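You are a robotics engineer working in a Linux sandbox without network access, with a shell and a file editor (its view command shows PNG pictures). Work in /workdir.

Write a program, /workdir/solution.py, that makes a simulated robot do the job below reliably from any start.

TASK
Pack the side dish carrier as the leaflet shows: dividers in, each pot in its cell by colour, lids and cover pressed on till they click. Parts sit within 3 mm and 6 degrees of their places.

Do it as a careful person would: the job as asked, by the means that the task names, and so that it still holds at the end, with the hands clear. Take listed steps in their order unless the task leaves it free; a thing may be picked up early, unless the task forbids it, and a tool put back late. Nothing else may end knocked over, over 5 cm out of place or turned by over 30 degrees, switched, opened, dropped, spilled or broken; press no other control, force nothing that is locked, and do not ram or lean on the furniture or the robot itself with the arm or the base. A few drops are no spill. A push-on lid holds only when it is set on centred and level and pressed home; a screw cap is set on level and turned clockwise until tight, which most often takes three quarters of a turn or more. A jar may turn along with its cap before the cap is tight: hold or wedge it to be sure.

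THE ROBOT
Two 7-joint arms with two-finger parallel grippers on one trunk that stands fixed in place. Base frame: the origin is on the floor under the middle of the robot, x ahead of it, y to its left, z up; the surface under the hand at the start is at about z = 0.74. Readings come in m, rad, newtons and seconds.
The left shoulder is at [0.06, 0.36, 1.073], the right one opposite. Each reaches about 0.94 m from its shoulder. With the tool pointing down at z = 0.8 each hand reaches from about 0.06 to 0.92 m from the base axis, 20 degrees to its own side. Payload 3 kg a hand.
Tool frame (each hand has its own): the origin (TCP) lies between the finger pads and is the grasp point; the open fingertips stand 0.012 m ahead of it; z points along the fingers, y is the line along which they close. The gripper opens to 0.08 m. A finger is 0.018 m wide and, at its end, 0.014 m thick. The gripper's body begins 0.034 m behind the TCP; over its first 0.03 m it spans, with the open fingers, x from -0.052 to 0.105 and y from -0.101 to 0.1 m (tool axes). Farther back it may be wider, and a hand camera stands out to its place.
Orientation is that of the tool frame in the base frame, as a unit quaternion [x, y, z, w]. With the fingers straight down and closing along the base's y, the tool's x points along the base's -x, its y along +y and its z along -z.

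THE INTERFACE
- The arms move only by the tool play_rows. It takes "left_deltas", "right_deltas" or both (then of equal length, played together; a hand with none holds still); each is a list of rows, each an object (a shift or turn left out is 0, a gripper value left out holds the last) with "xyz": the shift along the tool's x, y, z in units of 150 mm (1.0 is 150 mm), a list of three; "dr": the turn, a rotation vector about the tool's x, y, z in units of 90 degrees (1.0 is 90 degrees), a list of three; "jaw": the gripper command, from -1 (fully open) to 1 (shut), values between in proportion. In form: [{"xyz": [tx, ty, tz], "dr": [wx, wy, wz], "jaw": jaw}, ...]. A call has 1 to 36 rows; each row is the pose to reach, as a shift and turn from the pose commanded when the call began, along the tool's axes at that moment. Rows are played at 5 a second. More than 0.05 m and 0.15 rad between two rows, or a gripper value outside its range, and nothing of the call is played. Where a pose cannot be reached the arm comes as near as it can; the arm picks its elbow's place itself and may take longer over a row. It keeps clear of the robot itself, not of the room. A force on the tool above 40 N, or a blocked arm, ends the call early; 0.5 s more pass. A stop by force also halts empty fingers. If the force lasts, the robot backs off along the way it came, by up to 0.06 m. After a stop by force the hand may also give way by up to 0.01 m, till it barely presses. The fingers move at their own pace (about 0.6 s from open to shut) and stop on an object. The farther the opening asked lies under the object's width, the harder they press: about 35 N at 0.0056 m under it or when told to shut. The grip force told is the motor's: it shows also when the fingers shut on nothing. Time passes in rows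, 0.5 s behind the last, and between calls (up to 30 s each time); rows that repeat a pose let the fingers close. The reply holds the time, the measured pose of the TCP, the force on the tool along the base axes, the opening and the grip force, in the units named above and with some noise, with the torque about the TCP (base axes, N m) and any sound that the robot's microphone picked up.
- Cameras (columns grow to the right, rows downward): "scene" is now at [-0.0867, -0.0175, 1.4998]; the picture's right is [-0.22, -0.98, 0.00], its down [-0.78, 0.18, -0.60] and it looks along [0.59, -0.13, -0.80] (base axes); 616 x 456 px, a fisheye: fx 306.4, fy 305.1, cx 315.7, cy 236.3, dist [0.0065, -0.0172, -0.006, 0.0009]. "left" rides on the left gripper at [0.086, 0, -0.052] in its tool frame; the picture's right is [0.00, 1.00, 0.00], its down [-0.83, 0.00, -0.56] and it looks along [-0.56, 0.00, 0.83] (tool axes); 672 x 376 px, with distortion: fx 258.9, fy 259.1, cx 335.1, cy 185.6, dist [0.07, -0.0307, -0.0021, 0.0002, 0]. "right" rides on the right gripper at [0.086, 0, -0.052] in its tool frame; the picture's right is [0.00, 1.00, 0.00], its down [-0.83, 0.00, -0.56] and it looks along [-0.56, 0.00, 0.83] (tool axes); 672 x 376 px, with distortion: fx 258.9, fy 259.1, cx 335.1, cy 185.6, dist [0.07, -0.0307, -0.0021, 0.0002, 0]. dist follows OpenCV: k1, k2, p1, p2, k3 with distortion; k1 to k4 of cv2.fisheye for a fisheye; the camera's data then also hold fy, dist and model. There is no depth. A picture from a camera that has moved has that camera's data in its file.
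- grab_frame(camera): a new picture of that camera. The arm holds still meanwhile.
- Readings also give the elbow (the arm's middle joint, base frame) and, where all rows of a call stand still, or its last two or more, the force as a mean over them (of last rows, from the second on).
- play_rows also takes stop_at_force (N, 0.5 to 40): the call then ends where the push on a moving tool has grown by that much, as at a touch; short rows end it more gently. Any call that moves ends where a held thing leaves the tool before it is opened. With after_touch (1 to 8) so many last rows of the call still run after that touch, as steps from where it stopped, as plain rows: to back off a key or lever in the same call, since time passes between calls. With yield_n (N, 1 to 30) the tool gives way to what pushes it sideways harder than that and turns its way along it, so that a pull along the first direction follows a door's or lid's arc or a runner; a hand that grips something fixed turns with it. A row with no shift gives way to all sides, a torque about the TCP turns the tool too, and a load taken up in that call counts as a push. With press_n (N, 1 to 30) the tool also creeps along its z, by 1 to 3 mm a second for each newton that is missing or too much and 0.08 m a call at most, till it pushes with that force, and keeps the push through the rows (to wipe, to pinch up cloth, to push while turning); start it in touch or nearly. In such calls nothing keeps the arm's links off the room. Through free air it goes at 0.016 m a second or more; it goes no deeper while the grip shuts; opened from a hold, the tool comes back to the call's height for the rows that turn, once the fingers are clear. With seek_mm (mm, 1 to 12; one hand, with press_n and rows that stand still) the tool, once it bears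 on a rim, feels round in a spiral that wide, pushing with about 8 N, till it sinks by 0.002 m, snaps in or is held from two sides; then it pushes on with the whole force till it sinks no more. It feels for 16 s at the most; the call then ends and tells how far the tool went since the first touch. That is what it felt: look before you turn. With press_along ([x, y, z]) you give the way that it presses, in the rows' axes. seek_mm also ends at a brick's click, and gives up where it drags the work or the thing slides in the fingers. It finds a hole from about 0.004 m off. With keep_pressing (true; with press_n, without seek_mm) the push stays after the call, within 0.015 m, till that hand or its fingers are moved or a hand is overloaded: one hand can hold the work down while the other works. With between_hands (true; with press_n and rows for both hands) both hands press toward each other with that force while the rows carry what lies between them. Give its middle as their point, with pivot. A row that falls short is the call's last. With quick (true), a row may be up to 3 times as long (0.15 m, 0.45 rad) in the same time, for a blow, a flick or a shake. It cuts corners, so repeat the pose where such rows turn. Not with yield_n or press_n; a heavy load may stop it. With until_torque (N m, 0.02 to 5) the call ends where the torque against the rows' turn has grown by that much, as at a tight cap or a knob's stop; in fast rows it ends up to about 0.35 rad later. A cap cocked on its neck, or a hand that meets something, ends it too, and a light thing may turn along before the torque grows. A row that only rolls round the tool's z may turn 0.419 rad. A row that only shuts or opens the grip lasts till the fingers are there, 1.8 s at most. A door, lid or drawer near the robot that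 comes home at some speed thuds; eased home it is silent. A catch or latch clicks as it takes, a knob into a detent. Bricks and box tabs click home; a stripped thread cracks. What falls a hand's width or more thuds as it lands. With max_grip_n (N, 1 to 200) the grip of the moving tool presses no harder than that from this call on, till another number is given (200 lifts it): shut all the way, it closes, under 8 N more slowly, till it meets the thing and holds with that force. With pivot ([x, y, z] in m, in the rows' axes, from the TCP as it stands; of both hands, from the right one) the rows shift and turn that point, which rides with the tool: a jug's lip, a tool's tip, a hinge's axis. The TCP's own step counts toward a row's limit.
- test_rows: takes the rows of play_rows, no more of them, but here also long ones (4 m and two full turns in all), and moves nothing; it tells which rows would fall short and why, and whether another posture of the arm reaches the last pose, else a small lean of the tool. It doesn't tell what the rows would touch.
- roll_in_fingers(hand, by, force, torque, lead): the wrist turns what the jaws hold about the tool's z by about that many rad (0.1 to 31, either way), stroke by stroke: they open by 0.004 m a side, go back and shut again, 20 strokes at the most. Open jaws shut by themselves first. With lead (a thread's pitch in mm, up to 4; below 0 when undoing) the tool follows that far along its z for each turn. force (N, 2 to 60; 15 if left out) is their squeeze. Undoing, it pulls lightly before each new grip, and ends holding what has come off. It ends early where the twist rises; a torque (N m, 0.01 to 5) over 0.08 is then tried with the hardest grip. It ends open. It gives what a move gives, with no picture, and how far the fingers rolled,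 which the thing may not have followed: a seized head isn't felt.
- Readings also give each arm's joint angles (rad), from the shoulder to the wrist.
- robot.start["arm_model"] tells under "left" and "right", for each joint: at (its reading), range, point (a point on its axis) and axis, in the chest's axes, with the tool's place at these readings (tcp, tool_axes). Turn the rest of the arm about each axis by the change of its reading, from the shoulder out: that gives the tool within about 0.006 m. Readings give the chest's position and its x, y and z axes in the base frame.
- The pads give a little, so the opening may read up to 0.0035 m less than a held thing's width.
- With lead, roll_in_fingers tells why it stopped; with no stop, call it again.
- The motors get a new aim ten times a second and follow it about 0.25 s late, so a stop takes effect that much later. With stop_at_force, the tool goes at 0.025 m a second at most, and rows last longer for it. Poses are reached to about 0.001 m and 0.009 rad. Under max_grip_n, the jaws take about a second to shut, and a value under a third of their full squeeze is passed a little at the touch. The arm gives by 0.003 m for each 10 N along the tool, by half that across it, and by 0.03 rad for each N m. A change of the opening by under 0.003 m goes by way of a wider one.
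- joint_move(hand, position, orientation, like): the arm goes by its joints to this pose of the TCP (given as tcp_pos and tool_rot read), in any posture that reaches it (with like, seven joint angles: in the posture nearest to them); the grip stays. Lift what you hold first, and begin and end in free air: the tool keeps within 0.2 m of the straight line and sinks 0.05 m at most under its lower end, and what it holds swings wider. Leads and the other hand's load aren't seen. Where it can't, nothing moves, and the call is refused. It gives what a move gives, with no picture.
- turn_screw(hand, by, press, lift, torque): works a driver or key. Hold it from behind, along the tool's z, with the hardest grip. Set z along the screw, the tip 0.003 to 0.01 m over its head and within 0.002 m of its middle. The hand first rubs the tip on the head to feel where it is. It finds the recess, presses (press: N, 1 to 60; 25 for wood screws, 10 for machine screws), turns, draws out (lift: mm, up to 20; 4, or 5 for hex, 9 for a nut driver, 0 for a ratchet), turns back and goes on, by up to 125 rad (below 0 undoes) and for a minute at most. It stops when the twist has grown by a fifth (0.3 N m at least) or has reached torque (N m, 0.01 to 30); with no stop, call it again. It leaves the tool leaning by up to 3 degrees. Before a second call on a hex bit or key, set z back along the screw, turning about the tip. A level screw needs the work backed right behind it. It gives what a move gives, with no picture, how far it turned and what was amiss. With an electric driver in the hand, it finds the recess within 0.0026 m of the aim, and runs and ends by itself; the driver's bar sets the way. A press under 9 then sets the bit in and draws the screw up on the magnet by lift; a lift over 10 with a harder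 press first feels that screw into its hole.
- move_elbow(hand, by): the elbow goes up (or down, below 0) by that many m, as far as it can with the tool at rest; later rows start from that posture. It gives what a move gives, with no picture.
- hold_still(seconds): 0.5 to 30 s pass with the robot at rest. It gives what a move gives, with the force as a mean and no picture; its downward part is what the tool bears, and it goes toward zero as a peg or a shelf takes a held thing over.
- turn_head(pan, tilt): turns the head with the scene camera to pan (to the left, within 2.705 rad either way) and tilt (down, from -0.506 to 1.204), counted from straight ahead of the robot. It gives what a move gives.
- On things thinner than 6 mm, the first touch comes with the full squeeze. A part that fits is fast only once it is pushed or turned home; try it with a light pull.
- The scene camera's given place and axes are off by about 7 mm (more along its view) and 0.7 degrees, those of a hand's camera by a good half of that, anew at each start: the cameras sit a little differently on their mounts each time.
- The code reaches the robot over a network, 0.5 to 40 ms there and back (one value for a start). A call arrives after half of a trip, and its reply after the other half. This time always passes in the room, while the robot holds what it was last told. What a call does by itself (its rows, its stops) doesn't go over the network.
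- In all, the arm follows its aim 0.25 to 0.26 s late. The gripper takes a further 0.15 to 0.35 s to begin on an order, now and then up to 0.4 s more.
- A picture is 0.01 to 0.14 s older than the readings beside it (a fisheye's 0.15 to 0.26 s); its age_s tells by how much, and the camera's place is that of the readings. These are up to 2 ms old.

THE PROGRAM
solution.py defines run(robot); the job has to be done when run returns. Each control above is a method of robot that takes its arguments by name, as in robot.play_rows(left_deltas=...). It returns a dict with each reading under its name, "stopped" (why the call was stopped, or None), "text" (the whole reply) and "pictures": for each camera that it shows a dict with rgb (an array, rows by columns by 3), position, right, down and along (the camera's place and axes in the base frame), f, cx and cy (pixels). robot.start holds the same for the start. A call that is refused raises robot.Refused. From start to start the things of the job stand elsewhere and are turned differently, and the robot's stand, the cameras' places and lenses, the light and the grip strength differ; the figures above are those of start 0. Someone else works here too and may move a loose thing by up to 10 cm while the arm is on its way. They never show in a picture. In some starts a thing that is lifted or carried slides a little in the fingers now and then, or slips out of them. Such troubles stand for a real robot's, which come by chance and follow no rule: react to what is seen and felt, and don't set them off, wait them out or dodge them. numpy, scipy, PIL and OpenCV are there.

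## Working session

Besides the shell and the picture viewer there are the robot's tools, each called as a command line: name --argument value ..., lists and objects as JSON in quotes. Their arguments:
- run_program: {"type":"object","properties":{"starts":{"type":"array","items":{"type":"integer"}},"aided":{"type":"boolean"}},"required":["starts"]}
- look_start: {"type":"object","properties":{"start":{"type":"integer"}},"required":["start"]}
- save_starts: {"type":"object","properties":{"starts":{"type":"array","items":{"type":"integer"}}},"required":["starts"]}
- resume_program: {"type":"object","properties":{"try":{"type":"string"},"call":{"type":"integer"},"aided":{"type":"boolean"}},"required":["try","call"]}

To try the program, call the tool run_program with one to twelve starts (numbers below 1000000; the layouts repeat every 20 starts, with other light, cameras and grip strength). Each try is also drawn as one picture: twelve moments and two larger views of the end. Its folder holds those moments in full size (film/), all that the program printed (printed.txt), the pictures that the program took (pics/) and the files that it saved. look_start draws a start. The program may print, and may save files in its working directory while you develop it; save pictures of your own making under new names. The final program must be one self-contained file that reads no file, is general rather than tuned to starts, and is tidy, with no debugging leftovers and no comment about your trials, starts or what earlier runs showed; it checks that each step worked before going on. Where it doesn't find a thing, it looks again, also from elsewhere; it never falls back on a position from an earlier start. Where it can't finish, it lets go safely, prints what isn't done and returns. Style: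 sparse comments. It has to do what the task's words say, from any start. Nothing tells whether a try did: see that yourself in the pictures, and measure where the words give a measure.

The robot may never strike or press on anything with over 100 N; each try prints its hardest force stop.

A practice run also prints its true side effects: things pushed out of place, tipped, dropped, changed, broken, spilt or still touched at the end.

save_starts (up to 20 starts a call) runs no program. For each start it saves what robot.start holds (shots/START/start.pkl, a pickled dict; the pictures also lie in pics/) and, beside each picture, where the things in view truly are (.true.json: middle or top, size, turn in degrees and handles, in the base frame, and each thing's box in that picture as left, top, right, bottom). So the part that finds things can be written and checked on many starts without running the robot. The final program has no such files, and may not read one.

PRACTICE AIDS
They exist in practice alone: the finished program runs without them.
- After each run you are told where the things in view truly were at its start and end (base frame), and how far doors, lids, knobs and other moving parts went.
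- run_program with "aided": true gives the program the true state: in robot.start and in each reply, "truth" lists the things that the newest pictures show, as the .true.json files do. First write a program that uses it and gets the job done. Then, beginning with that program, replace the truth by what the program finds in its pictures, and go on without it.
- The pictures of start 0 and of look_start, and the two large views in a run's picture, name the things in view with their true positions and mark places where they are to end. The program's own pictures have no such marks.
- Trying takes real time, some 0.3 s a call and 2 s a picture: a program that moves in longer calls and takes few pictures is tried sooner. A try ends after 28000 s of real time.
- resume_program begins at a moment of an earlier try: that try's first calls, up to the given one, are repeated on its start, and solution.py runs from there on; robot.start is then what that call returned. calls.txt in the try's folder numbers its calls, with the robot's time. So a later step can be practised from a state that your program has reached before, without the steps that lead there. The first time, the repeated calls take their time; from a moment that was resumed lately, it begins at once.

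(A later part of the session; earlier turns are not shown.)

```bash
cd /workdir && cat src/50_pack.py
```

```text
# ---------------------------------------------------------------- packing

CELLS = {"red": (-1, 1), "green": (0, 1), "yellow": (1, 1), "black": (-1, -1), "white": (0, -1), "blue": (1, -1)}


class Packer(Bench):
    def __init__(self, robot):
        floor, pitch = Pan.floor, Pan.pitch
        self.pan, self.leaflet = Pan("pan"), Leaflet("leaflet")
        above, below = np.linspace(0.022, 0.03, 3), np.linspace(0.004, 0.012, 3)
        self.dividers = [Divider("long divider", upright([0, 0, floor]), 0.0995, ([-pitch / 2, pitch / 2], [0], above))]
        self.dividers += [Divider(f"{side} short divider", upright([x, 0, floor], np.pi / 2), 0.0655, ([0], [0], below))
                          for side, x in (("left", -pitch / 2), ("right", pitch / 2))]
        self.pots = [Pot(colour, upright([x * pitch, y * pitch / 2, floor])) for colour, (x, y) in CELLS.items()]
        self.lids = [Lid(pot) for pot in self.pots]
        self.cover = Cover("cover", upright([0, 0, 0.016]))
        self.spots = []
        self.parts = self.dividers + self.pots + self.lids + [self.cover]
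        super().__init__(robot, [self.pan, self.leaflet] + self.parts)

    def survey(self):
        """Finds everything, and learns from the pan and the lids how the hand cameras are mounted."""
        pan, wide, close = self.pan, [], []
        for x, y in SEARCH_SPOTS:
            self.use(self.arms[int(y > 0)])
            wide = [self.look(self.busy, [x, y, TABLE], 0.42, 0, -0.45)]
            self.detect(self.cover, wide, slack=[0, 0, 0.01, 0, 0, 0])
            if self.detect(pan, wide, slack=[0, 0, 0.01, 0, 0, 0]):
                break
        else:
            raise Lost("the pan is nowhere to be seen")
        for arm in self.arms:
            self.use(arm)
            for yaw, lean in ((1.0, -0.15), (-0.3, -0.35), (-1.9, -0.1)):
                close.append(self.look(arm, pan.pose.p, 0.27, arm.side * yaw, lean))
            close.insert(0, self.look(arm, pan.pose.p + [0.17, 0, 0], 0.28, -arm.side * 0.3, -0.15))
            for yaw, lean in ((0, -0.25), (1.3, 0.1)):
                wide.append(self.look(arm, pan.pose.p + [0.02, arm.side * 0.27, 0], 0.38, arm.side * yaw, lean))
        mounts = {arm.camera: MOUNT_SLACK for arm in self.arms}
        fit(wide + close, {pan: pan.level_slack, **mounts}, [], (20, 14, 10, 6, 4, 2.5))
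        marks = [pan] + [lid for lid in self.lids if self.detect(lid, wide + close)]
        fit(wide + close, {**{mark: mark.level_slack for mark in marks}, **mounts}, self.known)
        for thing in sorted(self.pots, key=lambda pot: pot.colour in ("black", "white")) + [self.cover]:
            self.detect(thing, wide + close)
        for thing in (self.dividers[0], self.leaflet):
            self.detect(thing, close + wide)
        for thing in self.dividers[1:]:
            self.detect(thing, close + wide, self.dividers[0].pose.p, 0.08)
        self.spots = [part.pose.p for part in self.parts if part.found and part not in self.dividers]

    def seat(self, part):
        """Where the part belongs, with the pan read as the leaflet shows it: from the robot's side."""
        pan = self.pan.pose
        return pan @ spin(np.pi * (pan.R[0, 1] < 0)) @ part.seat

    def best_spin(self, arm, part, pose, spins, grasp, opening, near=None):
        """The cheapest of the turns that leave the part looking the same."""
        obstacles, options = self.obstacles(arm, part), []
        for yaw in spins:
            tool = pose @ spin(yaw) @ grasp
            cost = arm.strain(tool.shifted(0.08 * UP)) + self.effort(arm, tool, opening, obstacles, False)
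            options.append((cost + (0 if near is None else 0.2 * abs(arm.unwrapped_yaw(tool) - near)), yaw))
        return min(options)

    def best_seat_spin(self, arm, part, grasp, tool):
        target = self.seat(part).shifted(0.004 * UP)
        return self.best_spin(arm, part, target, part.seat_spins, grasp, part.release, arm.unwrapped_yaw(tool))

    def plan(self, part):
        """Chooses the arm, the grasp and the part's turn."""
        plans, bound = [], np.inf
        grasps = [*part.grasps(), *(part.makeshift_grasps() if part.fallen else ())]
        for grasp in sorted(grasps, key=lambda grasp: grasp.cost):
            for arm in self.arms:
                cost = grasp.cost + 1.5 * (arm is not self.busy) + self.whim()
                if cost > bound:
                    continue
                pick_cost, yaw = self.best_spin(arm, part, part.pose, part.pick_spins, grasp.pose, grasp.opening)
                cost, tool = cost + pick_cost, part.pose @ spin(yaw) @ grasp.pose
                if cost < bound and not grasp.makeshift:
                    cost += self.best_seat_spin(arm, part, Pose(grasp.pose.p, grasp.sway.R.T @ grasp.pose.R), tool)[0]
                if cost < bound:
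                    plans.append((cost, arm, grasp, yaw, tool))
                    bound = min(bound, cost + 8 * part.fallen)
        for _, arm, grasp, yaw, tool in sorted(plans, key=lambda plan: plan[0])[:40]:
            self.use(arm)
            if not part.fallen or arm.reaches(tool.shifted(0.08 * UP), tool):
                return arm, grasp, yaw
        raise HemmedIn(f"no hand can take the {part.name} to its place")

    def post_watcher(self, arm, part):
        """Brings the free hand to where its camera sees the part and the pan from the side."""
        watcher, target = self.other(arm), self.seat(part)
        lanes = [Lane(arm.shoulder, pose.p, 0.13) for pose in (target, part.pose)]
        across = abs(target.R[1, 0]) > 0.7
        yaw = -watcher.side * (0.7 if across else 1.3)
        self.go(watcher, self.vantage(watcher, target.p + 0.03 * UP, 0.35, yaw, 0.33, lanes), 0.08)

    def aim_at(self, part):
        """Plans the grasp and measures the part from close by; plans anew if it has moved."""
        for _ in range(4):
            arm, grasp, yaw = self.plan(part)
            expected = part.pose = part.pose @ spin(yaw)
            if part.fallen:
                return arm, grasp
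            yaw = expected.yaw - 0.7 * np.sign(expected.yaw) * (part in self.dividers)
            view = self.look(arm, expected @ (0.6 * part.grip.p), 0.17 + part.radius, yaw, -0.2 * bool(part.symmetry))
            self.track(part, [view], 0.0012 * bool(part.symmetry), part.holder and part.seat_slack)
            self.notice_changes(view)
            if part.offset_from(expected) < 0.01:
                part.pose = part.turned_like(expected)
                return arm, grasp
            print(f"The {part.name} has moved.")
        raise Trouble(f"the {part.name} keeps moving")

    def pick(self, part):
        arm, grasp = self.aim_at(part)
        tool = part.pose @ grasp.pose
        self.go(arm, tool.backed(0.03 + 0.02 * grasp.makeshift), grasp.opening)
        if part.fallen:
            self.pan.missed = True
        elif part.needs_watching:
            self.post_watcher(arm, part)
        arm.feel(tool.backed(-0.004 * grasp.makeshift), 4)
        if (tool.inverse() @ arm.pose.p)[2] < -0.003:
            self.miss(part, f"the hand met something on its way down to the {part.name}")
        if not part.fallen and self.seems_gone(part, [arm.look()], 0.35):
            self.miss(part, f"the {part.name} is not between the fingers")
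        self.grip(arm, part, grasp)
        arm.move(arm.aim.shifted(0.015 * (part.pose.R[:, 2] if part.pose.tilt < 0.3 else UP)), step=0.008)

    def grip(self, arm, part, grasp):
        arm.grasp, arm.sounds, point = grasp, "", grasp.pose.p
        arm.play([arm.aim.shifted(part.pose.R @ (grasp.sway @ point - point))] * 3, 0, max_grip_n=7)
        arm.jaws(0, max_grip_n=part.squeeze)
        if not arm.grips:
            self.miss(part, f"the fingers shut to {arm.opening * 1000:.0f} mm on the {part.name}")
        part.ride_with(arm)
        axes = grasp.pose.R.T @ grasp.sway.R
        part.local = Pose((part.local @ grasp.sway @ point) * [1, 0, 1] - axes @ point, axes)
        arm.held, part.fallen = part, False

    def hand_over(self, giver, part, grasp):
        """The hands meet in the middle, both leaning alike."""
        taker, first = self.other(giver), part.local.inverse()
        left = unit(grasp.pose.R[:, 2] - first.R[:, 2]) * giver.side
        up = -unit(grasp.pose.R[:, 2] + first.R[:, 2])
        self.go(giver, Pose([0.5, 0, TABLE + 0.19], [np.cross(left, up), left, up]) @ first)
        tool = part.pose @ grasp.pose
        self.go(taker, tool.backed(0.12), grasp.opening)
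        taker.move(tool.backed(0.025), step=0.02)
        if not taker.feel(tool, 4):
            raise Trouble(f"the {taker.name} hand could not take the {part.name} over")
        self.grip(taker, part, grasp)
        giver.held, self.busy = None, taker
        giver.jaws(0.08)
        giver.move(giver.aim.backed(0.12))
        self.use(taker)
        self.go(taker, tool_pose(taker.aim.p, taker.aim.yaw))

    def put_down(self, arm, part):
        """Sets the part on a free spot of the table, as upright as the grasp allows."""
        obstacles, options = self.obstacles(arm), []
        load = [thing.pose @ thing.hull for thing in self.known if thing.rides_with(arm)]
        load = arm.pose.inverse() @ np.vstack(load)
        for spot in self.spots:
            room = min(thing.distance(spot[None])[0] for thing in obstacles[1:]) - part.solids[0][1]
            for yaw, lean in grid(np.arange(12) * np.pi / 6, np.linspace(-1.1, 0.6, 18)) if room > 0.012 else []:
                tool = tool_pose([0, 0, 0], yaw, lean)
                tool = tool.shifted(spot - tool @ part.local @ part.middle).at_height(TABLE - (tool @ load)[:, 2].min())
                cost = 20 * (tool @ part.local).tilt + 8 * length(tool.p - arm.aim.p) + 0.1 / room
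                options.append((cost + self.effort(arm, tool.shifted(0.004 * UP), arm.grasp.opening, obstacles), tool))
        options = [tool for cost, tool in sorted(options, key=lambda option: option[0])[:30] if cost < np.inf]
        tool = next((tool for tool in options if arm.reaches(tool.shifted(0.06 * UP), tool)), None)
        if tool is None:
            raise Lost(f"there is no room to set the {part.name} down")
        self.go(arm, tool.shifted(0.015 * UP))
        arm.feel(tool.shifted(-0.004 * UP), 3)
        self.let_go(arm, None)
        part.missed = True

    def turn_upright(self, part):
        grasp = part.second_grasp(self.busy.grasp.pose)
        if grasp:
            self.hand_over(self.busy, part, grasp)
        if part not in self.dividers:
            self.put_down(self.busy, part)

    def make_room(self, part):
        """Takes away the pot or lid that is closest to the part."""
        gaps = {other: other.distance(part.pose @ part.hull).min() for other in self.pots + self.lids
                if other is not part and other.holder not in self.lids}
        nearest = min(gaps, key=gaps.get)
        if gaps[nearest] > 0.04:
            raise Lost(f"no hand can get at the {part.name}")
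        nearest.done = False
        self.pick(nearest)
        self.put_down(self.busy, nearest)

    def watch(self, arm, part):
        views = [arm.look()]
        if part.needs_watching:
            views.append(self.other(arm).look())
            views[1].hide_hand(arm.pose, arm.opening)
        return views

    def check_grip(self, part, views):
        """Measures how the part sits in the fingers; tells whether the pictures leave no doubt."""
        before = support(views, part, [], 0.3, 0.001)
        score, pose = measure(views, part, [], part.grip_slack, 2, 0.3)
        if score > max(0.48, before + 0.15) and part.offset_from(pose) > 0.0015:
            print(f"The {part.name} sits {part.offset_from(pose) * 1000:.0f} mm off in the fingers.")
            part.pose = pose
            if part.clicks and self.setbacks < 2:
                raise Trouble(f"the {part.name} needs a new grip")
            return False
        return before > 0.5

    def place(self, arm, part):
        def tool(height):
            return (self.seat(part) @ spin(yaw)).shifted(height * UP) @ part.local.inverse()

        yaw = self.best_seat_spin(arm, part, arm.grasp.pose, arm.aim)[1]
        for height in (0.008, 0.05):
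            self.go(arm, tool(part.depth + height))
            views = self.watch(arm, part)
            if self.seems_gone(self.pan, views, 0.3):
                self.miss(self.pan)
            if self.check_grip(part, views) or not part.needs_watching:
                break
        arm.move(tool(part.depth), step=0.015)
        arm.sounds = ""
        goal = tool(0)
        arm.feel(goal.shifted(-0.005 * UP), 4)
        if part.clicks and not part.clicked:
            self.press_till_click(arm, part)
        elif arm.pose.p[2] > goal.p[2] + 0.002 and part in self.dividers:
            arm.press(10, 10, **({"yield_n": 3} if part.attempts % 3 < 2 else {"seek_mm": 4}))
        if arm.pose.p[2] > goal.p[2] + 0.006 and not part.clicked:
            raise Trouble(f"the {part.name} stopped {(arm.pose.p[2] - goal.p[2]) * 1000:.0f} mm over its seat")
        self.let_go(arm, self.pan)
        part.pose = self.seat(part)
        if part in self.lids:
            part.pot.holder, part.pot.local = part, part.on_pot.inverse()

    def press_till_click(self, arm, part):
        arm.press(15, 5)
        if "snap" not in arm.sounds:
            arm.press(28, 8)
        if "snap" not in arm.sounds:
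            arm.press(28, 8, seek_mm=4)
        part.clicked = "snap" in arm.sounds
        if not part.clicked:
            raise Trouble(f"the {part.name} did not click")

    def let_go(self, arm, holder):
        part, arm.held = arm.held, None
        part.ride_with(holder)
        arm.jaws(part.release if holder else arm.grasp.opening)
        arm.move(arm.aim.shifted(0.03 * UP), step=0.02)

    def inspect(self, arm, part):
        """Looks into the pan and marks whether the part, or after the last lid each lid, sits in its place."""
        middle = (self.pan.pose.p + self.seat(part) @ part.grip.p) / 2
        yaw = arm.pose.yaw + RANDOM.uniform(-1, 1) * bool(part.attempts and not part.needs_watching)
        self.go(arm, self.vantage(arm, middle, 0.26, yaw, -0.4), 0.08)
        views = self.watch(arm, part)
        if part is not self.cover:
            self.track(self.pan, views)
        for seated in self.lids if part is self.lids[-1] else [part]:
            self.track(seated, views, slack=seated.seat_slack)
            seated.done = self.is_seated(seated)
        return part.done

    def is_seated(self, part, margin=0.0):
        return part.clicked == part.clicks and part.offset_from(self.seat(part)) < part.tolerance + margin

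    def find(self, thing):
        super().find(thing)
        inside = thing.fallen and self.pan.room_inside(thing.pose @ thing.middle) > 0
        if thing.fallen and thing.pose.tilt * thing.radius < 0.003:
            pose, thing.fallen = thing.levelled(thing.pose), False
            seat_height = self.seat(thing).p[2]
            thing.pose = pose.at_height(seat_height) if inside and abs(pose.p[2] - seat_height) < 0.004 else pose
        thing.ride_with(self.pan if inside else None)

    def recover(self, arm):
        """Frees the hand from whatever it met, and sets down what is better gripped anew."""
        part = arm.held
        for pot in self.pots if part else []:
            pot.done &= pot.holder is not self.pan
        if part and not arm.grips:
            part.missed, part.clicked = True, part.clicked or part.clicks and "snap" in arm.sounds
            return self.let_go(arm, None)
        if not part and arm.grasp and arm.opening < arm.grasp.opening - 0.004:
            arm.jaws(arm.grasp.opening)
        arm.play(arm.line(arm.aim, arm.aim.shifted(0.03 * UP), 0.02))
        if not part and self.setbacks > 2:
            self.park(arm)
        if part and part not in self.dividers and not self.pan.missed:
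            self.put_down(arm, part)

    def bring(self, part):
        """Takes the part a step closer to its seat; all the way if nothing is amiss."""
        for thing in [self.pan] + self.parts:
            if thing.missed:
                self.find(thing)
        if part.holder in self.arms:
            self.use(part.holder)
            if part.needs_watching:
                self.post_watcher(self.busy, part)
        elif self.is_seated(part, 0.002) and self.inspect(self.busy, part):
            return
        else:
            try:
                self.pick(part)
            except HemmedIn:
                return self.make_room(part)
        if self.busy.grasp.makeshift:
            self.turn_upright(part)
        elif not self.pan.missed:
            self.place(self.busy, part)
            self.inspect(self.busy, part)

    def pack(self):
        self.survey()
        while not all(part.done for part in self.parts):
            try:
                if self.setbacks:
                    self.recover(self.busy)
                part = min(self.parts, key=lambda part: (part.holder not in self.arms, part.done, not part.fallen))
                self.bring(part)
                self.setbacks = 0
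            except Trouble as trouble:
                print(f"Trying again: {trouble}.")
                self.setbacks += 1
            part.attempts += not part.done
            if part.attempts > 12:
                raise Lost(f"the {part.name} would not go into its place")

    def retire(self, arm):
        """Sets down what the hand still holds, if need be where it is, and takes the hand out of the way."""
        if arm.held:
            with suppress(Trouble, Lost):
                self.put_down(arm, arm.held)
        with suppress(Trouble):
            if arm.held:
                arm.feel(arm.aim.at_height(TABLE), 3)
                self.let_go(arm, None)
        with suppress(Trouble):
            self.park(arm)


def run(robot):
    packer = Packer(robot)
    try:
        packer.pack()
    except (Lost, Trouble) as reason:
        print(f"Giving up: {reason}.")
    for arm in (packer.busy, packer.other(packer.busy)):
        packer.retire(arm)
    left = ", ".join(part.name for part in packer.parts if not part.done)
    print(f"Not in place: {left}." if left else "The carrier is packed.")
```

run_program --starts '[2,3,5,8]' --aided true

```text
start 2: the program crashed; ended at 965 s after 433 calls; force stops 0; side effects: pot sprout lid on the floor; picture: runs/017_start2/film.png
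truly, at the start (base frame, m): carrier pan middle [0.554, 0.046, 0.753], turned -95.0 degrees; long divider middle [0.754, 0.036, 0.762], turned -69.0 degrees; short divider middle [0.698, 0.015, 0.762], turned -69.0 degrees; short divider middle [0.726, 0.025, 0.762], turned -69.0 degrees; kimchi pot middle [0.412, 0.336, 0.763], turned 58.0 degrees; spinach pot middle [0.751, 0.191, 0.763], turned -177.0 degrees; pickled radish pot middle [0.557, 0.328, 0.763], turned 65.0 degrees; black bean pot middle [0.434, 0.218, 0.763], turned -48.0 degrees; bean sprout pot middle [0.674, 0.346, 0.763], turned -69.0 degrees; seaweed pot middle [0.549, 0.236, 0.763], turned 0.0 degrees; pot lid middle [0.413, 0.129, 0.751], turned 91.0 degrees; pot lid middle [0.415, 0.023, 0.751], turned 20.0 degrees; pot lid middle [0.412, -0.064, 0.751], turned 93.0 degrees; pot lid middle [0.425, -0.158, 0.751], turned 15.0 degrees; pot lid middle [0.535, -0.168, 0.751], turned 117.0 degrees; pot lid middle [0.679, -0.168, 0.751], turned 170.0 degrees
truly, at the end (base frame, m): carrier pan middle [0.554, 0.045, 0.753], turned -95.0 degrees; long divider middle [0.554, 0.045, 0.761], turned -95.0 degrees; short divider middle [0.556, 0.079, 0.761], turned -5.0 degrees; short divider middle [0.551, 0.011, 0.761], turned -5.0 degrees; kimchi pot middle [0.593, 0.11, 0.767], turned 19.0 degrees; spinach pot middle [0.588, 0.042, 0.767], turned 148.0 degrees; pickled radish pot middle [0.582, -0.026, 0.767], turned 30.0 degrees; black bean pot middle [0.525, 0.116, 0.767], turned -73.0 degrees; bean sprout pot middle [0.52, 0.048, 0.767], turned -118.0 degrees; seaweed pot middle [0.522, 0.045, 0.813], turned -27.0 degrees; pot lid middle [0.413, 0.129, 0.751], turned 91.0 degrees; pot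 lid middle [0.415, 0.023, 0.751], turned 20.0 degrees; pot lid middle [0.414, -0.058, 0.751], turned 94.0 degrees; pot lid middle [0.425, -0.159, 0.751], turned 15.0 degrees; pot lid middle [1.12, -0.855, 0.011], turned -96.0 degrees; pot lid middle [0.679, -0.168, 0.751], turned 170.0 degrees
Trying again: the blue pot has left the fingers.
Trying again: the white pot is not where it was.
Trying again: the white pot is not where it was.
Trying again: the white pot is not where it was.
Trying again: the fingers shut to 58 mm on the white pot.
Trying again: the fingers shut to 57 mm on the white pot.
Trying again: the fingers shut to 1 mm on the white pot.
Trying again: the right arm did not arrive (stopped in row 16 (left hand): the held thing left the tool; the commanded pose is now the measured one).
Trying again: the white pot has left the fingers.
Trying again: the fingers shut to 22 mm on the white pot.
Trying again: the fingers shut to 24 mm on the white pot.
Trying again: the fingers shut to 58 mm on the white pot.
Trying again: the fingers shut to 0 mm on the white pot.
Trying again: the white pot has left the fingers.
SKIP white pot the white pot would not go into its place
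Traceback (most recent call last):
  File "solution.py", line 1608, in _pack2
    return _pack(self)
  File "solution.py", line 1450, in pack
    raise Lost(f"the {part.name} would not go into its place")
<run_path>.Lost: the white pot would not go into its place

During handling of the above exception, another exception occurred:

Traceback (most recent call last):
  File "solution.py", line 1579, in run
    _run(_Spy(robot))
    ~~~~^^^^^^^^^^^^^
  File "solution.py", line 1468, in run
    packer.pack()
    ~~~~~~~~~~~^^
  File "solution.py", line 1612, in _pack2
    self.retire(self.busy); self.parts.remove(part)
    ~~~~~~~~~~~^^^^^^^^^^^
  File "solution.py", line 1456, in retire
    self.put_down(arm, arm.held)
    ~~~~~~~~~~~~~^^^^^^^^^^^^^^^
  File "solution.py", line 1276, in put_down
    load = arm.pose.inverse() @ np.vstack(load)
                                ~~~~~~~~~^^^^^^
ValueError: need at least one array to concatenate

start 3: the program ran to its end; ended at 626 s after 375 calls; force stops 0; side effects: none; picture: runs/017_start3/film.png
truly, at the start (base frame, m): carrier pan middle [0.451, -0.023, 0.753], turned -83.0 degrees; long divider middle [0.648, -0.082, 0.762], turned -98.0 degrees; short divider middle [0.589, -0.074, 0.762], turned -98.0 degrees; short divider middle [0.618, -0.078, 0.762], turned -98.0 degrees; kimchi pot middle [0.332, 0.334, 0.763], turned 111.0 degrees; spinach pot middle [0.627, 0.169, 0.763], turned 20.0 degrees; pickled radish pot middle [0.434, 0.326, 0.763], turned 20.0 degrees; black bean pot middle [0.384, 0.196, 0.763], turned 22.0 degrees; bean sprout pot middle [0.626, 0.315, 0.763], turned -25.0 degrees; seaweed pot middle [0.508, 0.223, 0.763], turned -1.0 degrees; pot lid middle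 [0.311, 0.061, 0.751], turned 93.0 degrees; pot lid middle [0.298, -0.021, 0.751], turned 102.0 degrees; pot lid middle [0.3, -0.154, 0.751], turned 102.0 degrees; pot lid middle [0.381, -0.195, 0.751], turned 92.0 degrees; pot lid middle [0.471, -0.204, 0.751], turned 88.0 degrees; pot lid middle [0.57, -0.192, 0.751], turned -170.0 degrees
truly, at the end (base frame, m): carrier pan middle [0.452, -0.023, 0.753], turned -83.0 degrees; carrier cover middle [0.452, -0.023, 0.798], turned 97.0 degrees; red tape gun middle [0.658, 0.607, 0.769], turned 6.0 degrees; bed plate middle [0.595, -0.805, 0.768], turned -90.0 degrees; brown carton back bottom flap middle [0.556, 0.825, 0.751], turned to 0.0 degrees (shut 90.0, open 0.0)
truly, parts that move: brown carton back bottom flap turns from 90 (shut) to 0 (open) degrees: 0 at the start, 0 to 0 on the way, 0 at the end
Trying again: the yellow pot has left the fingers.
Trying again: the cover has left the fingers.
The carrier is packed.

start 5: the program ran to its end; ended at 866 s after 481 calls; force stops 0; side effects: none; picture: runs/017_start5/film.png
truly, at the start (base frame, m): carrier pan middle [0.555, -0.07, 0.753], turned -90.0 degrees; long divider middle [0.72, -0.004, 0.762], turned -93.0 degrees; short divider middle [0.66, -0.001, 0.762], turned -93.0 degrees; short divider middle [0.69, -0.002, 0.762], turned -93.0 degrees; kimchi pot middle [0.463, 0.27, 0.763], turned -51.0 degrees; spinach pot middle [0.642, 0.117, 0.763], turned -137.0 degrees; pickled radish pot middle [0.553, 0.223, 0.763], turned -88.0 degrees; black bean pot middle [0.477, 0.162, 0.763], turned -75.0 degrees; bean sprout pot middle [0.65, 0.248, 0.763], turned -76.0 degrees; seaweed pot middle [0.561,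 0.079, 0.763], turned 90.0 degrees; pot lid middle [0.42, 0.014, 0.751], turned 47.0 degrees; pot lid middle [0.394, -0.079, 0.751], turned -95.0 degrees; pot lid middle [0.428, -0.167, 0.751], turned -3.0 degrees; pot lid middle [0.44, -0.314, 0.751], turned 112.0 degrees; pot lid middle [0.565, -0.3, 0.751], turned 2.0 degrees; pot lid middle [0.667, -0.238, 0.751], turned -100.0 degrees
truly, at the end (base frame, m): carrier pan middle [0.555, -0.069, 0.753], turned -90.0 degrees; carrier cover middle [0.555, -0.069, 0.798], turned 90.0 degrees
Trying again: the red pot has left the fingers.
Trying again: the green pot has left the fingers.
Trying again: the blue pot has left the fingers.
Trying again: the lid of the white pot has left the fingers.
Trying again: the white pot is not where it was.
Trying again: the hand met something on its way down to the white pot.
Trying again: the fingers shut to 58 mm on the white pot.
SKIP white pot no hand can take the lid of the white pot to its place
SKIP lid of the white pot no hand can take the white pot to its place
Trying again: the lid of the blue pot has left the fingers.
Trying again: the cover has left the fingers.
The carrier is packed.

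start 8: the program ran to its end; ended at 725 s after 410 calls; force stops 0; side effects: none; picture: runs/017_start8/film.png
truly, at the start (base frame, m): carrier pan middle [0.505, -0.02, 0.753], turned -90.0 degrees; long divider middle [0.687, -0.03, 0.762], turned -89.0 degrees; short divider middle [0.627, -0.031, 0.762], turned -89.0 degrees; short divider middle [0.657, -0.031, 0.762], turned -89.0 degrees; kimchi pot middle [0.345, 0.214, 0.763], turned -169.0 degrees; spinach pot middle [0.658, 0.15, 0.763], turned 0.0 degrees; pickled radish pot middle [0.631, 0.231, 0.763], turned 119.0 degrees; black bean pot middle [0.421, 0.151, 0.763], turned -174.0 degrees; bean sprout pot middle [0.631, 0.362, 0.763], turned -20.0 degrees; seaweed pot middle [0.53, 0.211, 0.763], turned 146.0 degrees; pot lid middle [0.324, 0.088, 0.751], turned 67.0 degrees; pot lid middle [0.355, -0.009, 0.751], turned 113.0 degrees; pot lid middle [0.352, -0.147, 0.751], turned 81.0 degrees; pot lid middle [0.439, -0.196, 0.751], turned 83.0 degrees; pot lid middle [0.549, -0.196, 0.751], turned 93.0 degrees; pot lid middle [0.694, -0.198, 0.751], turned -82.0 degrees
truly, at the end (base frame, m): carrier pan middle [0.505, -0.02, 0.753], turned -90.0 degrees; long divider middle [0.506, -0.02, 0.761], turned -90.0 degrees; short divider middle [0.597, -0.017, 0.741], turned -89.0 degrees; short divider middle [0.505, -0.054, 0.761], turned 0.0 degrees; kimchi pot middle [0.54, 0.051, 0.767], turned -173.0 degrees; spinach pot middle [0.54, -0.019, 0.767], turned -31.0 degrees; pickled radish pot middle [0.537, -0.089, 0.767], turned 84.0 degrees; black bean pot middle [0.473, 0.048, 0.767], turned -176.0 degrees; bean sprout pot middle [0.471, -0.02, 0.767],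 turned -66.0 degrees; seaweed pot middle [0.471, -0.088, 0.767], turned 116.0 degrees; pot lid middle [0.537, -0.089, 0.795], turned 48.0 degrees; pot lid middle [0.473, 0.048, 0.795], turned 115.0 degrees; pot lid middle [0.471, -0.088, 0.795], turned 82.0 degrees; pot lid middle [0.54, -0.019, 0.795], turned 124.0 degrees; pot lid middle [0.54, 0.051, 0.795], turned 168.0 degrees; pot lid middle [0.471, -0.02, 0.795], turned -67.0 degrees
Trying again: the left short divider has left the fingers.
SKIP left short divider no hand can get at the left short divider
Trying again: the lid of the green pot has left the fingers.
Trying again: the cover has left the fingers.
SKIP cover the pan is nowhere to be seen
The carrier is packed.
```

```bash
cd /workdir && cat src/00_head.py src/10_view.py src/20_things.py
```

```text
"""Packs the side dish carrier: dividers, pots by colour, lids, cover. Units: m, rad, N."""
from collections import namedtuple
from contextlib import suppress

import cv2
import numpy as np
from scipy.spatial.transform import Rotation

TABLE = 0.74
UP = np.array([0.0, 0.0, 1.0])
FINGERS_DOWN = np.diag([-1.0, 1.0, -1.0])
RANDOM = np.random.default_rng(0)


# ---------------------------------------------------------------- geometry

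def turn(vector):
    return Rotation.from_rotvec(vector).as_matrix()


def turn_vector(matrix):
    return Rotation.from_matrix(matrix).as_rotvec()


def dot(a, b):
    return np.einsum("...i,...i", a, b)


def length(vector):
    return np.sqrt(dot(vector, vector))


def beyond(a, b):
    """Signed distance from a right-angled corner, given those from its two faces."""
    return np.hypot(np.maximum(a, 0), np.maximum(b, 0)) + np.minimum(np.maximum(a, b), 0)


def unit(vector):
    return vector / (length(vector)[..., None] + 1e-12)


def wrap(angle, period=2 * np.pi):
    return (angle + period / 2) % period - period / 2


def grid(*axes):
    return np.stack(np.meshgrid(*axes, indexing="ij"), -1).reshape(-1, len(axes))


def spokes(angles):
    return np.stack([np.cos(angles), np.sin(angles), np.zeros_like(angles)], -1)


def ring(radius, height, count=16):
    return radius * spokes(np.arange(count) * 2 * np.pi / count) + height * UP


class Pose:
    def __init__(self, p=(0, 0, 0), R=np.eye(3)):
        self.p, self.R = np.array(p, float), np.array(R, float)

    def __matmul__(self, other):
        if isinstance(other, Pose):
            return Pose(self @ other.p, self.R @ other.R)
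        return np.asarray(other) @ self.R.T + self.p

    def inverse(self):
        return Pose(-self.p @ self.R, self.R.T)

    def shifted(self, by):
        return Pose(self.p + by, self.R)

    def at_height(self, z):
        return Pose([self.p[0], self.p[1], z], self.R)

    def backed(self, by):
        return self.shifted(-by * self.R[:, 2])

    def nudged(self, step):
        return self @ Pose(step[:3], turn(step[3:]))

    @property
    def yaw(self):
        return np.arctan2(-self.R[0, 1], self.R[1, 1])

    @property
    def tilt(self):
        return np.arccos(np.clip(self.R[2, 2], -1, 1))


def spin(yaw):
    return Pose(R=turn(yaw * UP))


def upright(p, yaw=0.0):
    return Pose(p, turn(yaw * UP))


def tool_pose(p, yaw=0.0, lean=0.0):
    """Fingers down; a positive lean points them away from the hand camera's side."""
    return Pose(p, turn(yaw * UP) @ turn([0, -lean, 0]) @ FINGERS_DOWN)



# ---------------------------------------------------------------- pictures

LENS = Pose([0.0863, 0, -0.052], turn([0, -0.5969, 0]) @ turn(np.pi / 2 * UP))
FINGERTIP = grid([-0.011, 0.011], [-0.001, 0.017], [-0.012, 0.014])
FINGER = np.vstack([grid([-0.011, 0.011], [0, 0.018], [-0.004]), grid([-0.015, 0.015], [0, 0.045], [-0.04])])
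PALM = grid([-0.03, 0.03], [-0.104, 0.104], [-0.035, -0.13])
WRIST = grid([-0.05, 0.05], [-0.05, 0.05], [-0.1, -0.25])
CAMERA_BODY = grid([0, 0.11], [-0.023, 0.023], [-0.034, -0.1])


def camera_pose(picture):
    axes = np.transpose([picture["right"], picture["down"], picture["along"]])
    return Pose(picture["position"], turn(turn_vector(axes)))


def opponent_colours(rgb):
    """Warmth, redness beyond that of the table's wood, and brightness, freed of the colour cast."""
    pixels = rgb[::3, ::3].reshape(-1, 3).astype(float)
    pixels = pixels[(pixels.min(1) > 30) & (pixels.max(1) < 245)]
    cast = np.ones(3)
    for tolerance in (0.16, 0.08, 0.05):
        grey = pixels[(np.ptp(pixels / cast, axis=1) < tolerance * pixels.max(1)) & (pixels.min(1) > 70)]
        if len(grey) > 50:
            cast = np.median(grey / grey.mean(1, keepdims=True), 0)
    r, g, b = (pixels / cast).T
    wood = (r - b > 0.2 * r) & (r - b < 0.55 * r) & (r > g) & (g > b)
    hue = np.median((r - g)[wood] / (g - b)[wood]) if wood.sum() > 50 else 0.75
    r, g, b = cv2.split(cv2.GaussianBlur(rgb / cast, (0, 0), 0.6))
    return np.dstack([r - b, r - g - np.clip(hue, 0.6, 0.9) * (g - b), g]).astype(np.float32)


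def tints(colours):
    """Relative warmth, relative redness and log brightness."""
    warmth, redness, green = np.moveaxis(colours, -1, 0)
    level = np.maximum(green, 0) + np.maximum(warmth, 0) / 2 + 10
    return np.stack([warmth / level, redness / level, 0.35 * np.log(level)], -1)


class Camera:
    """What is learnt about one camera: the offset of its readings and how it sits on its mount."""

    def __init__(self, picture, tool):
        given, nominal = camera_pose(picture), tool @ LENS
        self.shift, self.twist = nominal.p - given.p, nominal.R @ given.R.T
        self.mount = Pose()

    def nudge(self, step):
        self.mount = self.mount.nudged(step)


class View:
    def __init__(self, picture, camera):
        self.picture, self.camera = picture, camera
        given = camera_pose(picture)
        self.nominal = Pose(given.p + camera.shift, camera.twist @ given.R)
        self.colours = opponent_colours(picture["rgb"])
        self.clear = np.pad(np.ones(np.subtract(self.colours.shape[:2], 8), np.uint8), 4)

    @property
    def pose(self):
        return self.nominal @ self.camera.mount

    def project(self, points):
        local = self.pose.inverse() @ points
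        depth = np.maximum(local[..., 2], length(local[..., :2]) / 8)
        x, y = local[..., 0] / depth, local[..., 1] / depth
        k1, k2, p1, p2, k3 = self.picture["dist"]
        r = np.minimum(x * x + y * y, 2.6)
        gain = 1 + r * (k1 + r * (k2 + r * k3)) + 2 * (p1 * y + p2 * x)
        return np.stack([self.picture["f"] * (x * gain + p2 * r) + self.picture["cx"],
                         self.picture["fy"] * (y * gain + p1 * r) + self.picture["cy"]], -1).astype(np.float32)

    def sample(self, points):
        """The colours at a table of points, and which of them the picture shows."""
        blocks = np.array_split(self.project(points), len(points) // 30000 + 1)
        return (np.vstack([cv2.remap(self.colours, pixels, None, cv2.INTER_CUBIC) for pixels in blocks]),
                np.vstack([cv2.remap(self.clear, pixels, None, cv2.INTER_NEAREST) for pixels in blocks]) > 0)

    def shows(self, points):
        return self.sample(points[:, None])[1][:, 0]

    def tint(self, places, patch, percentile=50):
        return np.percentile(tints(self.sample(places[:, None] + patch)[0]), percentile, axis=1)

    def hide(self, corners):
        cv2.fillConvexPoly(self.clear, cv2.convexHull(self.project(corners).astype(np.int32)), 0)

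    def hide_fingers(self, tool, opening):
        for side in (-1, 1):
            for corners in (FINGERTIP, FINGER):
                self.hide(tool @ ((corners + [0, opening / 2, 0]) * [1, side, 1]))

    def hide_hand(self, tool, opening):
        self.hide_fingers(tool, opening)
        for corners in (PALM, WRIST, CAMERA_BODY):
            self.hide(tool @ corners)


# ---------------------------------------------------------------- things

# How the opponent colours change outward across an edge, and how much any other change counts.
Cue = namedtuple("Cue", "warmth redness brightness any", defaults=(0, 0, 0, 0))
TO_WOOD, FROM_WHITE, FROM_DARK = Cue(warmth=1), Cue(warmth=0.33, brightness=-0.6), Cue(brightness=0.6)
FROM_BROWN, FROM_STEEL = Cue(redness=-2, any=0.18), Cue(warmth=1, any=0.2)
TO_RIM, ANY_WAY = Cue(brightness=1.4), Cue(any=1)
POT_CUES = {"red": Cue(-0.1, -0.8), "green": Cue(0.3, 1, 0.1), "yellow": Cue(-0.5, 0.5, 0.1),
            "black": Cue(0.5, 0, 0.4), "white": Cue(1.3, 0, -0.4), "blue": TO_WOOD}
WOOD_TINT = (0.42, 0, 1.7)
POT_TINTS = {"red": (0.88, 0.6, 1.5), "green": (0.2, -0.38, 1.5), "yellow": (0.64, -0.07, 1.72),
             "black": (0.24, 0.03, 1.3), "white": (0.2, 0, 1.75), "blue": (-0.25, 0.03, 1.45)}


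def arc(radius, height, middle, half, count, cue, shown=1):
    out = spokes(middle[:, None] + np.reshape(half, (-1, 1)) * (2 * np.arange(count) + 1 - count) / count)
    return radius * out + height * UP, np.cross(UP, out), out, cue, np.reshape(shown, (-1, 1, 1))


def bar(start, end, outward, count, cue, shown=1):
    start, end, outward = (np.reshape(value, (-1, 1, 3)) for value in (start, end, outward))
    points = start + (end - start) * np.linspace(0.1, 0.9, count)[:, None]
    return points, end - start, outward, cue, np.reshape(shown, (-1, 1, 1))


def drum(eye, foot, low, rim, high, count, cue, shown=1):
    """The outline of a cylinder or cone, given by the radius and the height of its two ends."""
    near = np.arctan2(eye[:, 1], eye[:, 0])
    radius = foot + (rim - foot) * (eye[:, 2] - low) / (high - low)
    half = np.arccos(np.clip(radius / (length(eye[:, :2]) + 1e-9), -1, 1))
    for *end, facing in ((rim, high, eye[:, 2] > high), (foot, low, eye[:, 2] < low)):
        span = np.where(facing, np.pi - half, half)
        yield arc(*end, near + np.pi * facing, span, 2 * count, cue, shown & (span > 1))
    for out in (spokes(near + half), spokes(near - half)):
        yield bar(foot * out + low * UP, rim * out + high * UP, out, count // 2, cue, shown & (half > 1))


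def sides(half_x, half_y, height):
    """The ends and the outward direction of each side of a level rectangle."""
    for out in spokes(np.arange(4) * np.pi / 2).round():
        half, along = np.array([half_x, half_y, 0]), np.cross(UP, out)
        yield (out - along) * half + height * UP, (out + along) * half + height * UP, out


class Thing:
    """Has its origin under its middle, and rests on the table or rides with a holder."""

    solids = []  # half length, half width, corner radius, bottom, top
    symmetry = np.pi  # 0 if round
    rest = 0.0
    grip_height = 0.0
    search_step = 0.005
    sure = 0.85  # share of the outline that leaves no doubt

    def __init__(self, name):
        self.name, self.holder, self.local = name, None, Pose()
        self.found, self.missed, self.fallen = False, True, False

    @property
    def pose(self):
        return self.holder.pose @ self.local if self.holder else self.local

    @pose.setter
    def pose(self, pose):
        self.local = self.holder.pose.inverse() @ pose if self.holder else pose

    @property
    def radius(self):
        return self.solids[0][0]

    @property
    def grip(self):
        return Pose(self.grip_height * UP)

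    @property
    def level_slack(self):
        return np.array([0.01, 0.01, 0, 0, 0, 0.1 * bool(self.symmetry)])

    @property
    def search_yaws(self):
        return np.arange(0, self.symmetry + 1e-6, 1.2 * self.search_step / self.radius)

    @property
    def footprint(self):
        if not self.symmetry:
            return ring(self.radius, 0)
        return grid(np.linspace(-1, 1, 11), np.linspace(-1, 1, 7), [0]) * self.solids[0][:3]

    @property
    def middle(self):
        return self.solids[0][4] / 2 * UP

    @property
    def hull(self):
        return np.vstack([self.footprint * [x / self.radius, y / self.solids[0][1], 0] + z * UP
                          for x, y, _, *heights in self.solids for z in heights])

    def nudge(self, step):
        self.local = (self.local @ self.grip).nudged(step) @ self.grip.inverse()

    def found_at(self, pose):
        self.pose, self.found, self.missed = pose, True, False

    def ride_with(self, holder):
        self.holder, self.pose = holder, self.pose

    def rides_with(self, other):
        return self.holder is other or isinstance(self.holder, Thing) and self.holder.rides_with(other)

    def turned_like(self, pose):
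        """Its own pose, given in the turn closest to that pose among those that look the same."""
        yaw = (pose.inverse() @ self.pose).yaw
        return self.pose @ spin((wrap(yaw, self.symmetry) if self.symmetry else 0) - yaw)

    def levelled(self, pose):
        return upright(pose @ self.grip.p, pose.yaw) @ self.grip.inverse()

    def offset_from(self, pose):
        """How far its farthest point is from where it would be in that pose."""
        return length(self.turned_like(pose) @ self.footprint - pose @ self.footprint).max()

    def distance(self, points):
        x, y, z = np.moveaxis(self.pose.inverse() @ points, -1, 0)
        nearest = np.inf
        for half_x, half_y, corner, bottom, top in self.solids:
            level = beyond(abs(x) - half_x + corner, abs(y) - half_y + corner) - corner
            nearest = np.minimum(nearest, beyond(level, np.maximum(bottom - z, z - top)))
        return nearest

    def gaps(self, points):
        """Like the distance, but a hollow counts as free."""
        return self.distance(points)

    def outline(self, eye, count):
        """Edge points as seen from each eye, with their normals, their cues and whether they show."""
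        edges = []
        for *lines, cue, shown in self.edges(eye, count):
            edges.append([*np.broadcast_arrays(*lines, shown, eye[:, None])])
            edges[-1].append(np.ones_like(edges[-1][0][..., :1]) * cue)
        points, along, outward, shown, eyes, cues = (np.concatenate(column, 1) for column in zip(*edges))
        normals = unit(np.cross(along, points - eyes))
        return points, normals * np.sign(dot(normals, outward))[..., None], cues, shown[..., 0] > 0

    def colour_fits(self, view, places):
        return np.ones(len(places), bool)

    def looks_right(self, views, place):
        return True


class Table(Thing):
    solids = [(2, 2, 0, 0, TABLE)]


class Lane(Thing):
    """The room that an arm needs between its shoulder and a place."""

    def __init__(self, shoulder, place, half_width):
        super().__init__("lane")
        way = (place - shoulder)[:2]
        self.solids = [(length(way) / 2 + half_width, half_width, half_width, -1, 1)]
        self.pose = upright((shoulder + place) / 2, np.arctan2(way[1], way[0]))


class Leaflet(Thing):
    solids = [(0.213, 0.03, 0, 0, 0.305)]
    search_step, sure = 0.014, 0.75
    search_yaws = np.linspace(-0.6, 0.6, 17) - np.pi / 2
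    slope = turn([-0.46, 0, 0])

    def distance(self, points):
        return super().distance(self.pose @ (self.pose.inverse() @ points @ self.slope - [0, 0.03, 0]))

    def edges(self, eye, count):
        corner, up = np.array([self.radius, 0, 0]), self.slope @ UP
        yield bar(-corner, corner, -up, 3 * count, TO_WOOD)
        for end in (-corner, corner):
            yield bar(end, end + 0.1 * up, end, count, TO_WOOD)

    def colour_fits(self, view, places):
        return view.tint(places, ring(0.025, 0), 20)[:, 0] < 0.1


class Pan(Thing):
    solids = [(0.1085, 0.0745, 0, 0, 0.016), (0.103, 0.069, 0, 0, 0.026)]
    search_step = 0.01
    floor, pitch = 0.004, 0.068

    def room_inside(self, points):
        x, y, z = np.moveaxis(self.pose.inverse() @ points, -1, 0)
        return np.min([0.1 - abs(x), 0.066 - abs(y), z - self.floor], 0)

    def gaps(self, points):
        return np.maximum(self.distance(points), self.room_inside(points))

    def edges(self, eye, count):
        for flange, rim in zip(sides(0.1083, 0.0744, 0.0159), sides(0.103, 0.069, 0.0259)):
            over_flange, over_rim = eye - flange[0], eye - rim[0]
            wider = over_flange @ rim[2] * over_rim[:, 2] < over_rim @ rim[2] * over_flange[:, 2]
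            start, end, out = np.where(wider[:, None, None], flange, rim).swapaxes(0, 1)
            underside = np.outer(over_flange @ rim[2] > 0, 0.002 * UP)
            yield bar(start - underside, end - underside, out, 2 * count, TO_WOOD)


# The tool's pose in the part's frame; sway is how the shutting fingers move the part.
# A makeshift grasp only serves to pick up a part that has fallen.
Grasp = namedtuple("Grasp", "cost pose width opening makeshift sway", defaults=(False, Pose()))


class Part(Thing):
    """A thing that is to end on a seat in the pan."""

    width, opening, release, squeeze = 0.0, 0.0, 0.0, 30
    depth = 0.0  # from free air down to the seat
    tolerance, seat_slack, grip_slack = 0.003, [0.01, 0.01, 0, 0, 0, 0], [0.004, 0, 0.004, 0, 0.1, 0]
    leans = (0, -0.2, 0.2, -0.4)
    pick_spins = seat_spins = (0, np.pi)
    clicks, needs_watching = False, False

    def __init__(self, name, seat):
        super().__init__(name)
        self.seat, self.attempts, self.clicked, self.done = seat, 0, False, False

    @property
    def flip(self):
        return Pose(2 * self.middle, turn([np.pi, 0, 0]))

    def markings(self, view, pose):
        """Up to 1 if the view shows what tells its top from its bottom where it should be, down to -1 if not."""
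        return 0

    def grasps(self):
        for lean in self.leans:
            pose = tool_pose((self.grip_height + 0.006 * abs(lean)) * UP, 0, lean)
            yield Grasp(5 * abs(lean), pose, self.width, self.opening)
            yield Grasp(5 * abs(lean) + 2, pose, self.width, self.release)

    def makeshift_grasps(self):
        """Across a round part's waist; the closer to its top the hand comes from, the better."""
        width = 2 * self.radius
        for lean, back, room in grid(np.arange(-20, 12) * np.pi / 20, [0.003, 0.01], [0.008, 0.02]):
            cost = 10 + 8 * abs(wrap(lean + 0.25)) + 300 * back - 50 * room
            pose = tool_pose((1 + 0.3 * np.cos(lean)) * self.middle, 0, lean).backed(back)
            yield Grasp(cost, pose, width, width + room, True)

    def second_grasp(self, first):
        """How the other hand takes over what the first grasp cannot turn upright, or None if it can."""
        if first.R[2, 2] > 0.3:
            return Grasp(0, tool_pose(self.grip.p + 0.001 * UP, first.yaw + np.pi, 0.2), self.width, self.width + 0.011)
        return None


class Divider(Part):
    rest, grip_height, search_step, sure = 0.005, 0.032, 0.0025, 0.7
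    width, opening, release, depth = 0.003, 0.013, 0.012, 0.04
    seat_slack, needs_watching = [0, 0.005, 0.002, 0, 0.02, 0.04], True
    height = 0.034

    def __init__(self, name, seat, half_length, notches):
        super().__init__(name, seat)
        self.solids, self.notches = [(half_length, 0.0015, 0, 0, self.height)], notches

    def edges(self, eye, count):
        top = self.height * UP
        for start, end, out in sides(self.radius - 0.0002, 0.0015, 0):
            facing, along = (eye - end) @ out > 0, np.cross(UP, out)
            yield bar(end, end + top, out + along, count, FROM_BROWN, facing != ((eye - end) @ along > 0))
            if out[1]:
                yield bar(start + top, end + top, out + UP, count, FROM_BROWN, facing != (eye[:, 2] > self.height))
                yield bar(start, end, out - UP, count, FROM_BROWN, facing != (eye[:, 2] < 0))

    def has_tint(self, tint):
        return (tint[..., 1] > 0.09) & (tint[..., 1] < 0.4) & (tint[..., 0] < 0.75)

    def colour_fits(self, view, places):
        return self.has_tint(view.tint(places, [0.026 * UP]))

    def markings(self, view, pose):
        def gaps(pose):
            colours, shown = view.sample(pose @ (grid(*self.notches)[:, None] + grid(across, [0], [0])))
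            return 3 + (np.ptp(colours[..., 2], axis=1) * shown.all(1)).mean()

        across = np.linspace(-0.006, 0.006, 13)
        return np.tanh(np.log(gaps(pose) / gaps(pose @ self.flip)))

    def grasps(self):
        """Beside the leaflet, the hand finds room by rolling, or by gripping higher or off the middle."""
        shifts = [0, -0.018, 0.018, -0.055, 0.055]
        for roll, shift, rise, lean in grid([0, -0.08, 0.08, -0.16, 0.16], shifts, [0, 0.004], [0, -0.25]):
            cost = 12 * abs(roll) + 40 * abs(shift) + 200 * rise + 8 * abs(lean)
            pose = Pose([shift, 0, self.grip_height + rise], turn([roll, 0, 0])) @ tool_pose([0, 0, 0], 0, lean)
            yield Grasp(cost, pose, self.width, self.opening, sway=Pose(0.004 * UP, turn([roll, 0, 0])).backed(0.004))

    def makeshift_grasps(self):
        """By its two long edges."""
        for side, shift, lean, room in grid([-1, 1], [0.04, self.radius - 0.012], [0, -0.3, 0.3], [0.008, 0.018]):
            face = Pose(self.middle + [shift, 0, 0], turn([side * np.pi / 2, 0, 0]))
            pose = (face @ tool_pose([0, 0, 0], np.pi, lean)).backed(0.013 + 0.01 * abs(lean))
            yield Grasp(10 + 20 * shift + 9 * abs(lean) - 100 * room, pose, self.height, self.height + room, True)

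    def second_grasp(self, first):
        return Grasp(0, tool_pose([first.p[0] - 0.09, 0, self.grip_height]), self.width, 0.04)


class Pot(Part):
    solids = [(0.026, 0.026, 0.026, 0, 0.046)]
    symmetry, grip_height = 0, 0.0475
    width, opening, release, squeeze, depth = 0.052, 0.08, 0.06, 20, 0.04
    pick_spins = np.arange(24) * np.pi / 12
    seat_spins = grid(np.arange(4) * np.pi / 2, [0.6, np.pi / 4, 0.97]).sum(1)

    def __init__(self, colour, seat):
        super().__init__(f"{colour} pot", seat)
        self.colour, self.sure = colour, 0.65 if colour == "black" else 0.75

    def edges(self, eye, count):
        cue = ANY_WAY if self.holder or self.fallen else POT_CUES[self.colour]
        if self.colour != "black" or not isinstance(self.holder, Pan):  # its wall mirrors the steel
            yield from drum(eye, 0.0229, 0.001, 0.0258, 0.0458, count, cue)
        yield arc(0.0241, 0.0458, 0 * eye[:, 0], np.pi, 3 * count, TO_RIM, unit(eye - 0.046 * UP)[:, 2] > 0.25)

    def makeshift_grasps(self):
        """Also by its two ends, to get it out of a cell."""
        yield from super().makeshift_grasps()
        height = 2 * self.middle[2]
        for yaw, back in grid([0, np.pi], [0.015, 0.024, 0.029]):
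            pose = Pose(self.middle, turn([np.pi / 2, 0, 0])) @ tool_pose([0, 0, 0], yaw)
            yield Grasp(28 + 100 * back, pose.backed(back), height, height + 0.014, True)

    def has_tint(self, tint, rivals=(WOOD_TINT,)):
        nearest = length(tint[..., None, :] - [*POT_TINTS.values(), *rivals]).argmin(-1)
        return nearest == list(POT_TINTS).index(self.colour)

    def markings(self, view, pose):
        """The food is mottled, the bottom plain."""
        facing, across = unit(pose.inverse() @ view.pose.p - self.middle)[2], np.linspace(-0.011, 0.011, 7)
        colours, shown = view.sample(pose @ grid(across, across, [0.046 * (facing > 0)]).reshape(7, 7, 3))
        mottling = np.median(abs(np.diff(tints(colours)[..., 2], 2)))
        return facing * np.tanh(np.log(mottling / 0.018 + 0.01)) * (shown.all() and abs(facing) > 0.3)

    def colour_votes(self, view, places):
        """For each place 1 if a pot there has this wall colour, -1 if not, 0 if its wall does not show."""
        eye = view.pose.p - places
        wall = 0.025 * spokes(np.arctan2(eye[:, 1:2], eye[:, :1]) + np.linspace(-0.8, 0.8, 7)) + 0.032 * UP
        shown = (length(eye[:, :2]) > 0.35 * eye[:, 2]) & view.shows(places + wall[:, 3])
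        return np.where(self.has_tint(view.tint(places, wall), ()), 1, -1) * shown

    def colour_fits(self, view, places):
        return self.colour_votes(view, places) > 0

    def looks_right(self, views, place):
        return sum(self.colour_votes(view, place[None])[0] for view in views) > 0


class Lid(Part):
    solids = [(0.029, 0.029, 0.029, 0, 0.009), (0.008, 0.008, 0.008, 0, 0.023)]
    symmetry, grip_height = 0, 0.0235
    width, opening, release, depth = 0.016, 0.045, 0.03, 0.016
    pick_spins = seat_spins = np.arange(24) * np.pi / 12
    clicks, tolerance, grip_slack = True, 0.002, [0.004, 0, 0.004, 0, 0.02, 0]
    on_pot = Pose(0.0395 * UP)

    def __init__(self, pot):
        super().__init__(f"lid of the {pot.name}", pot.seat @ self.on_pot)
        self.pot = pot

    def edges(self, eye, count):
        near = np.arctan2(eye[:, 1], eye[:, 0])
        if self.fallen:
            above = eye[:, 2] > 0.0045
            yield from drum(eye, 0.0291, 0.0002, 0.0291, 0.0091, count, ANY_WAY)
            yield from drum(eye, 0.008, 0.009, 0.008, 0.0225, count // 2, ANY_WAY, above)
            yield arc(0.0262, 0, near + np.pi, 1.5, count, TO_RIM, ~above)
        elif isinstance(self.holder, Arm):  # shaded by the hand
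            yield arc(0.0291, 0.0091, near, np.pi, 4 * count, ANY_WAY)
            yield arc(0.0291, 0.0002, near, 1.2, 2 * count, ANY_WAY)
        else:
            yield arc(0.0291, 0.0091, near, np.pi, 4 * count, FROM_WHITE)

    def has_tint(self, tint):
        return (length(tint[..., :2]) < 0.13) & (tint[..., 2] > 1.45)

    def colour_fits(self, view, places):
        return self.has_tint(view.tint(places, ring(0.017, 0.009, 8)))


class Cover(Part):
    solids = [(0.108, 0.074, 0, 0, 0.057), (0.04, 0.007, 0, 0, 0.084)]
    grip_height, search_step = 0.076, 0.006
    width, opening, release, squeeze, depth = 0.015, 0.045, 0.04, 60, 0.06
    seat_slack = [0.005, 0.005, 0.002, 0.02, 0.02, 0.05]
    leans = (0, -0.2, 0.2)
    clicks, needs_watching = True, True

    def edges(self, eye, count):
        cue = FROM_STEEL if self.holder or self.fallen else TO_WOOD
        for start, end, out in sides(0.10755, 0.0737, 0.05705):
            yield bar(start, end, out, 2 * count, cue, (eye - end) @ out < 0)
        for start, end, out in sides(0.0393, 0.0066, 0.0824):
            yield bar(start, end, out, count, FROM_DARK, (eye - end) @ out < 0)

    def makeshift_grasps(self):
        return []

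    def has_tint(self, tint):
        return length(tint[..., :2]) < 0.2

    def colour_fits(self, view, places):
        return view.tint(places, ring(0.002, 0.08, 3))[:, 2] < 1.55
```

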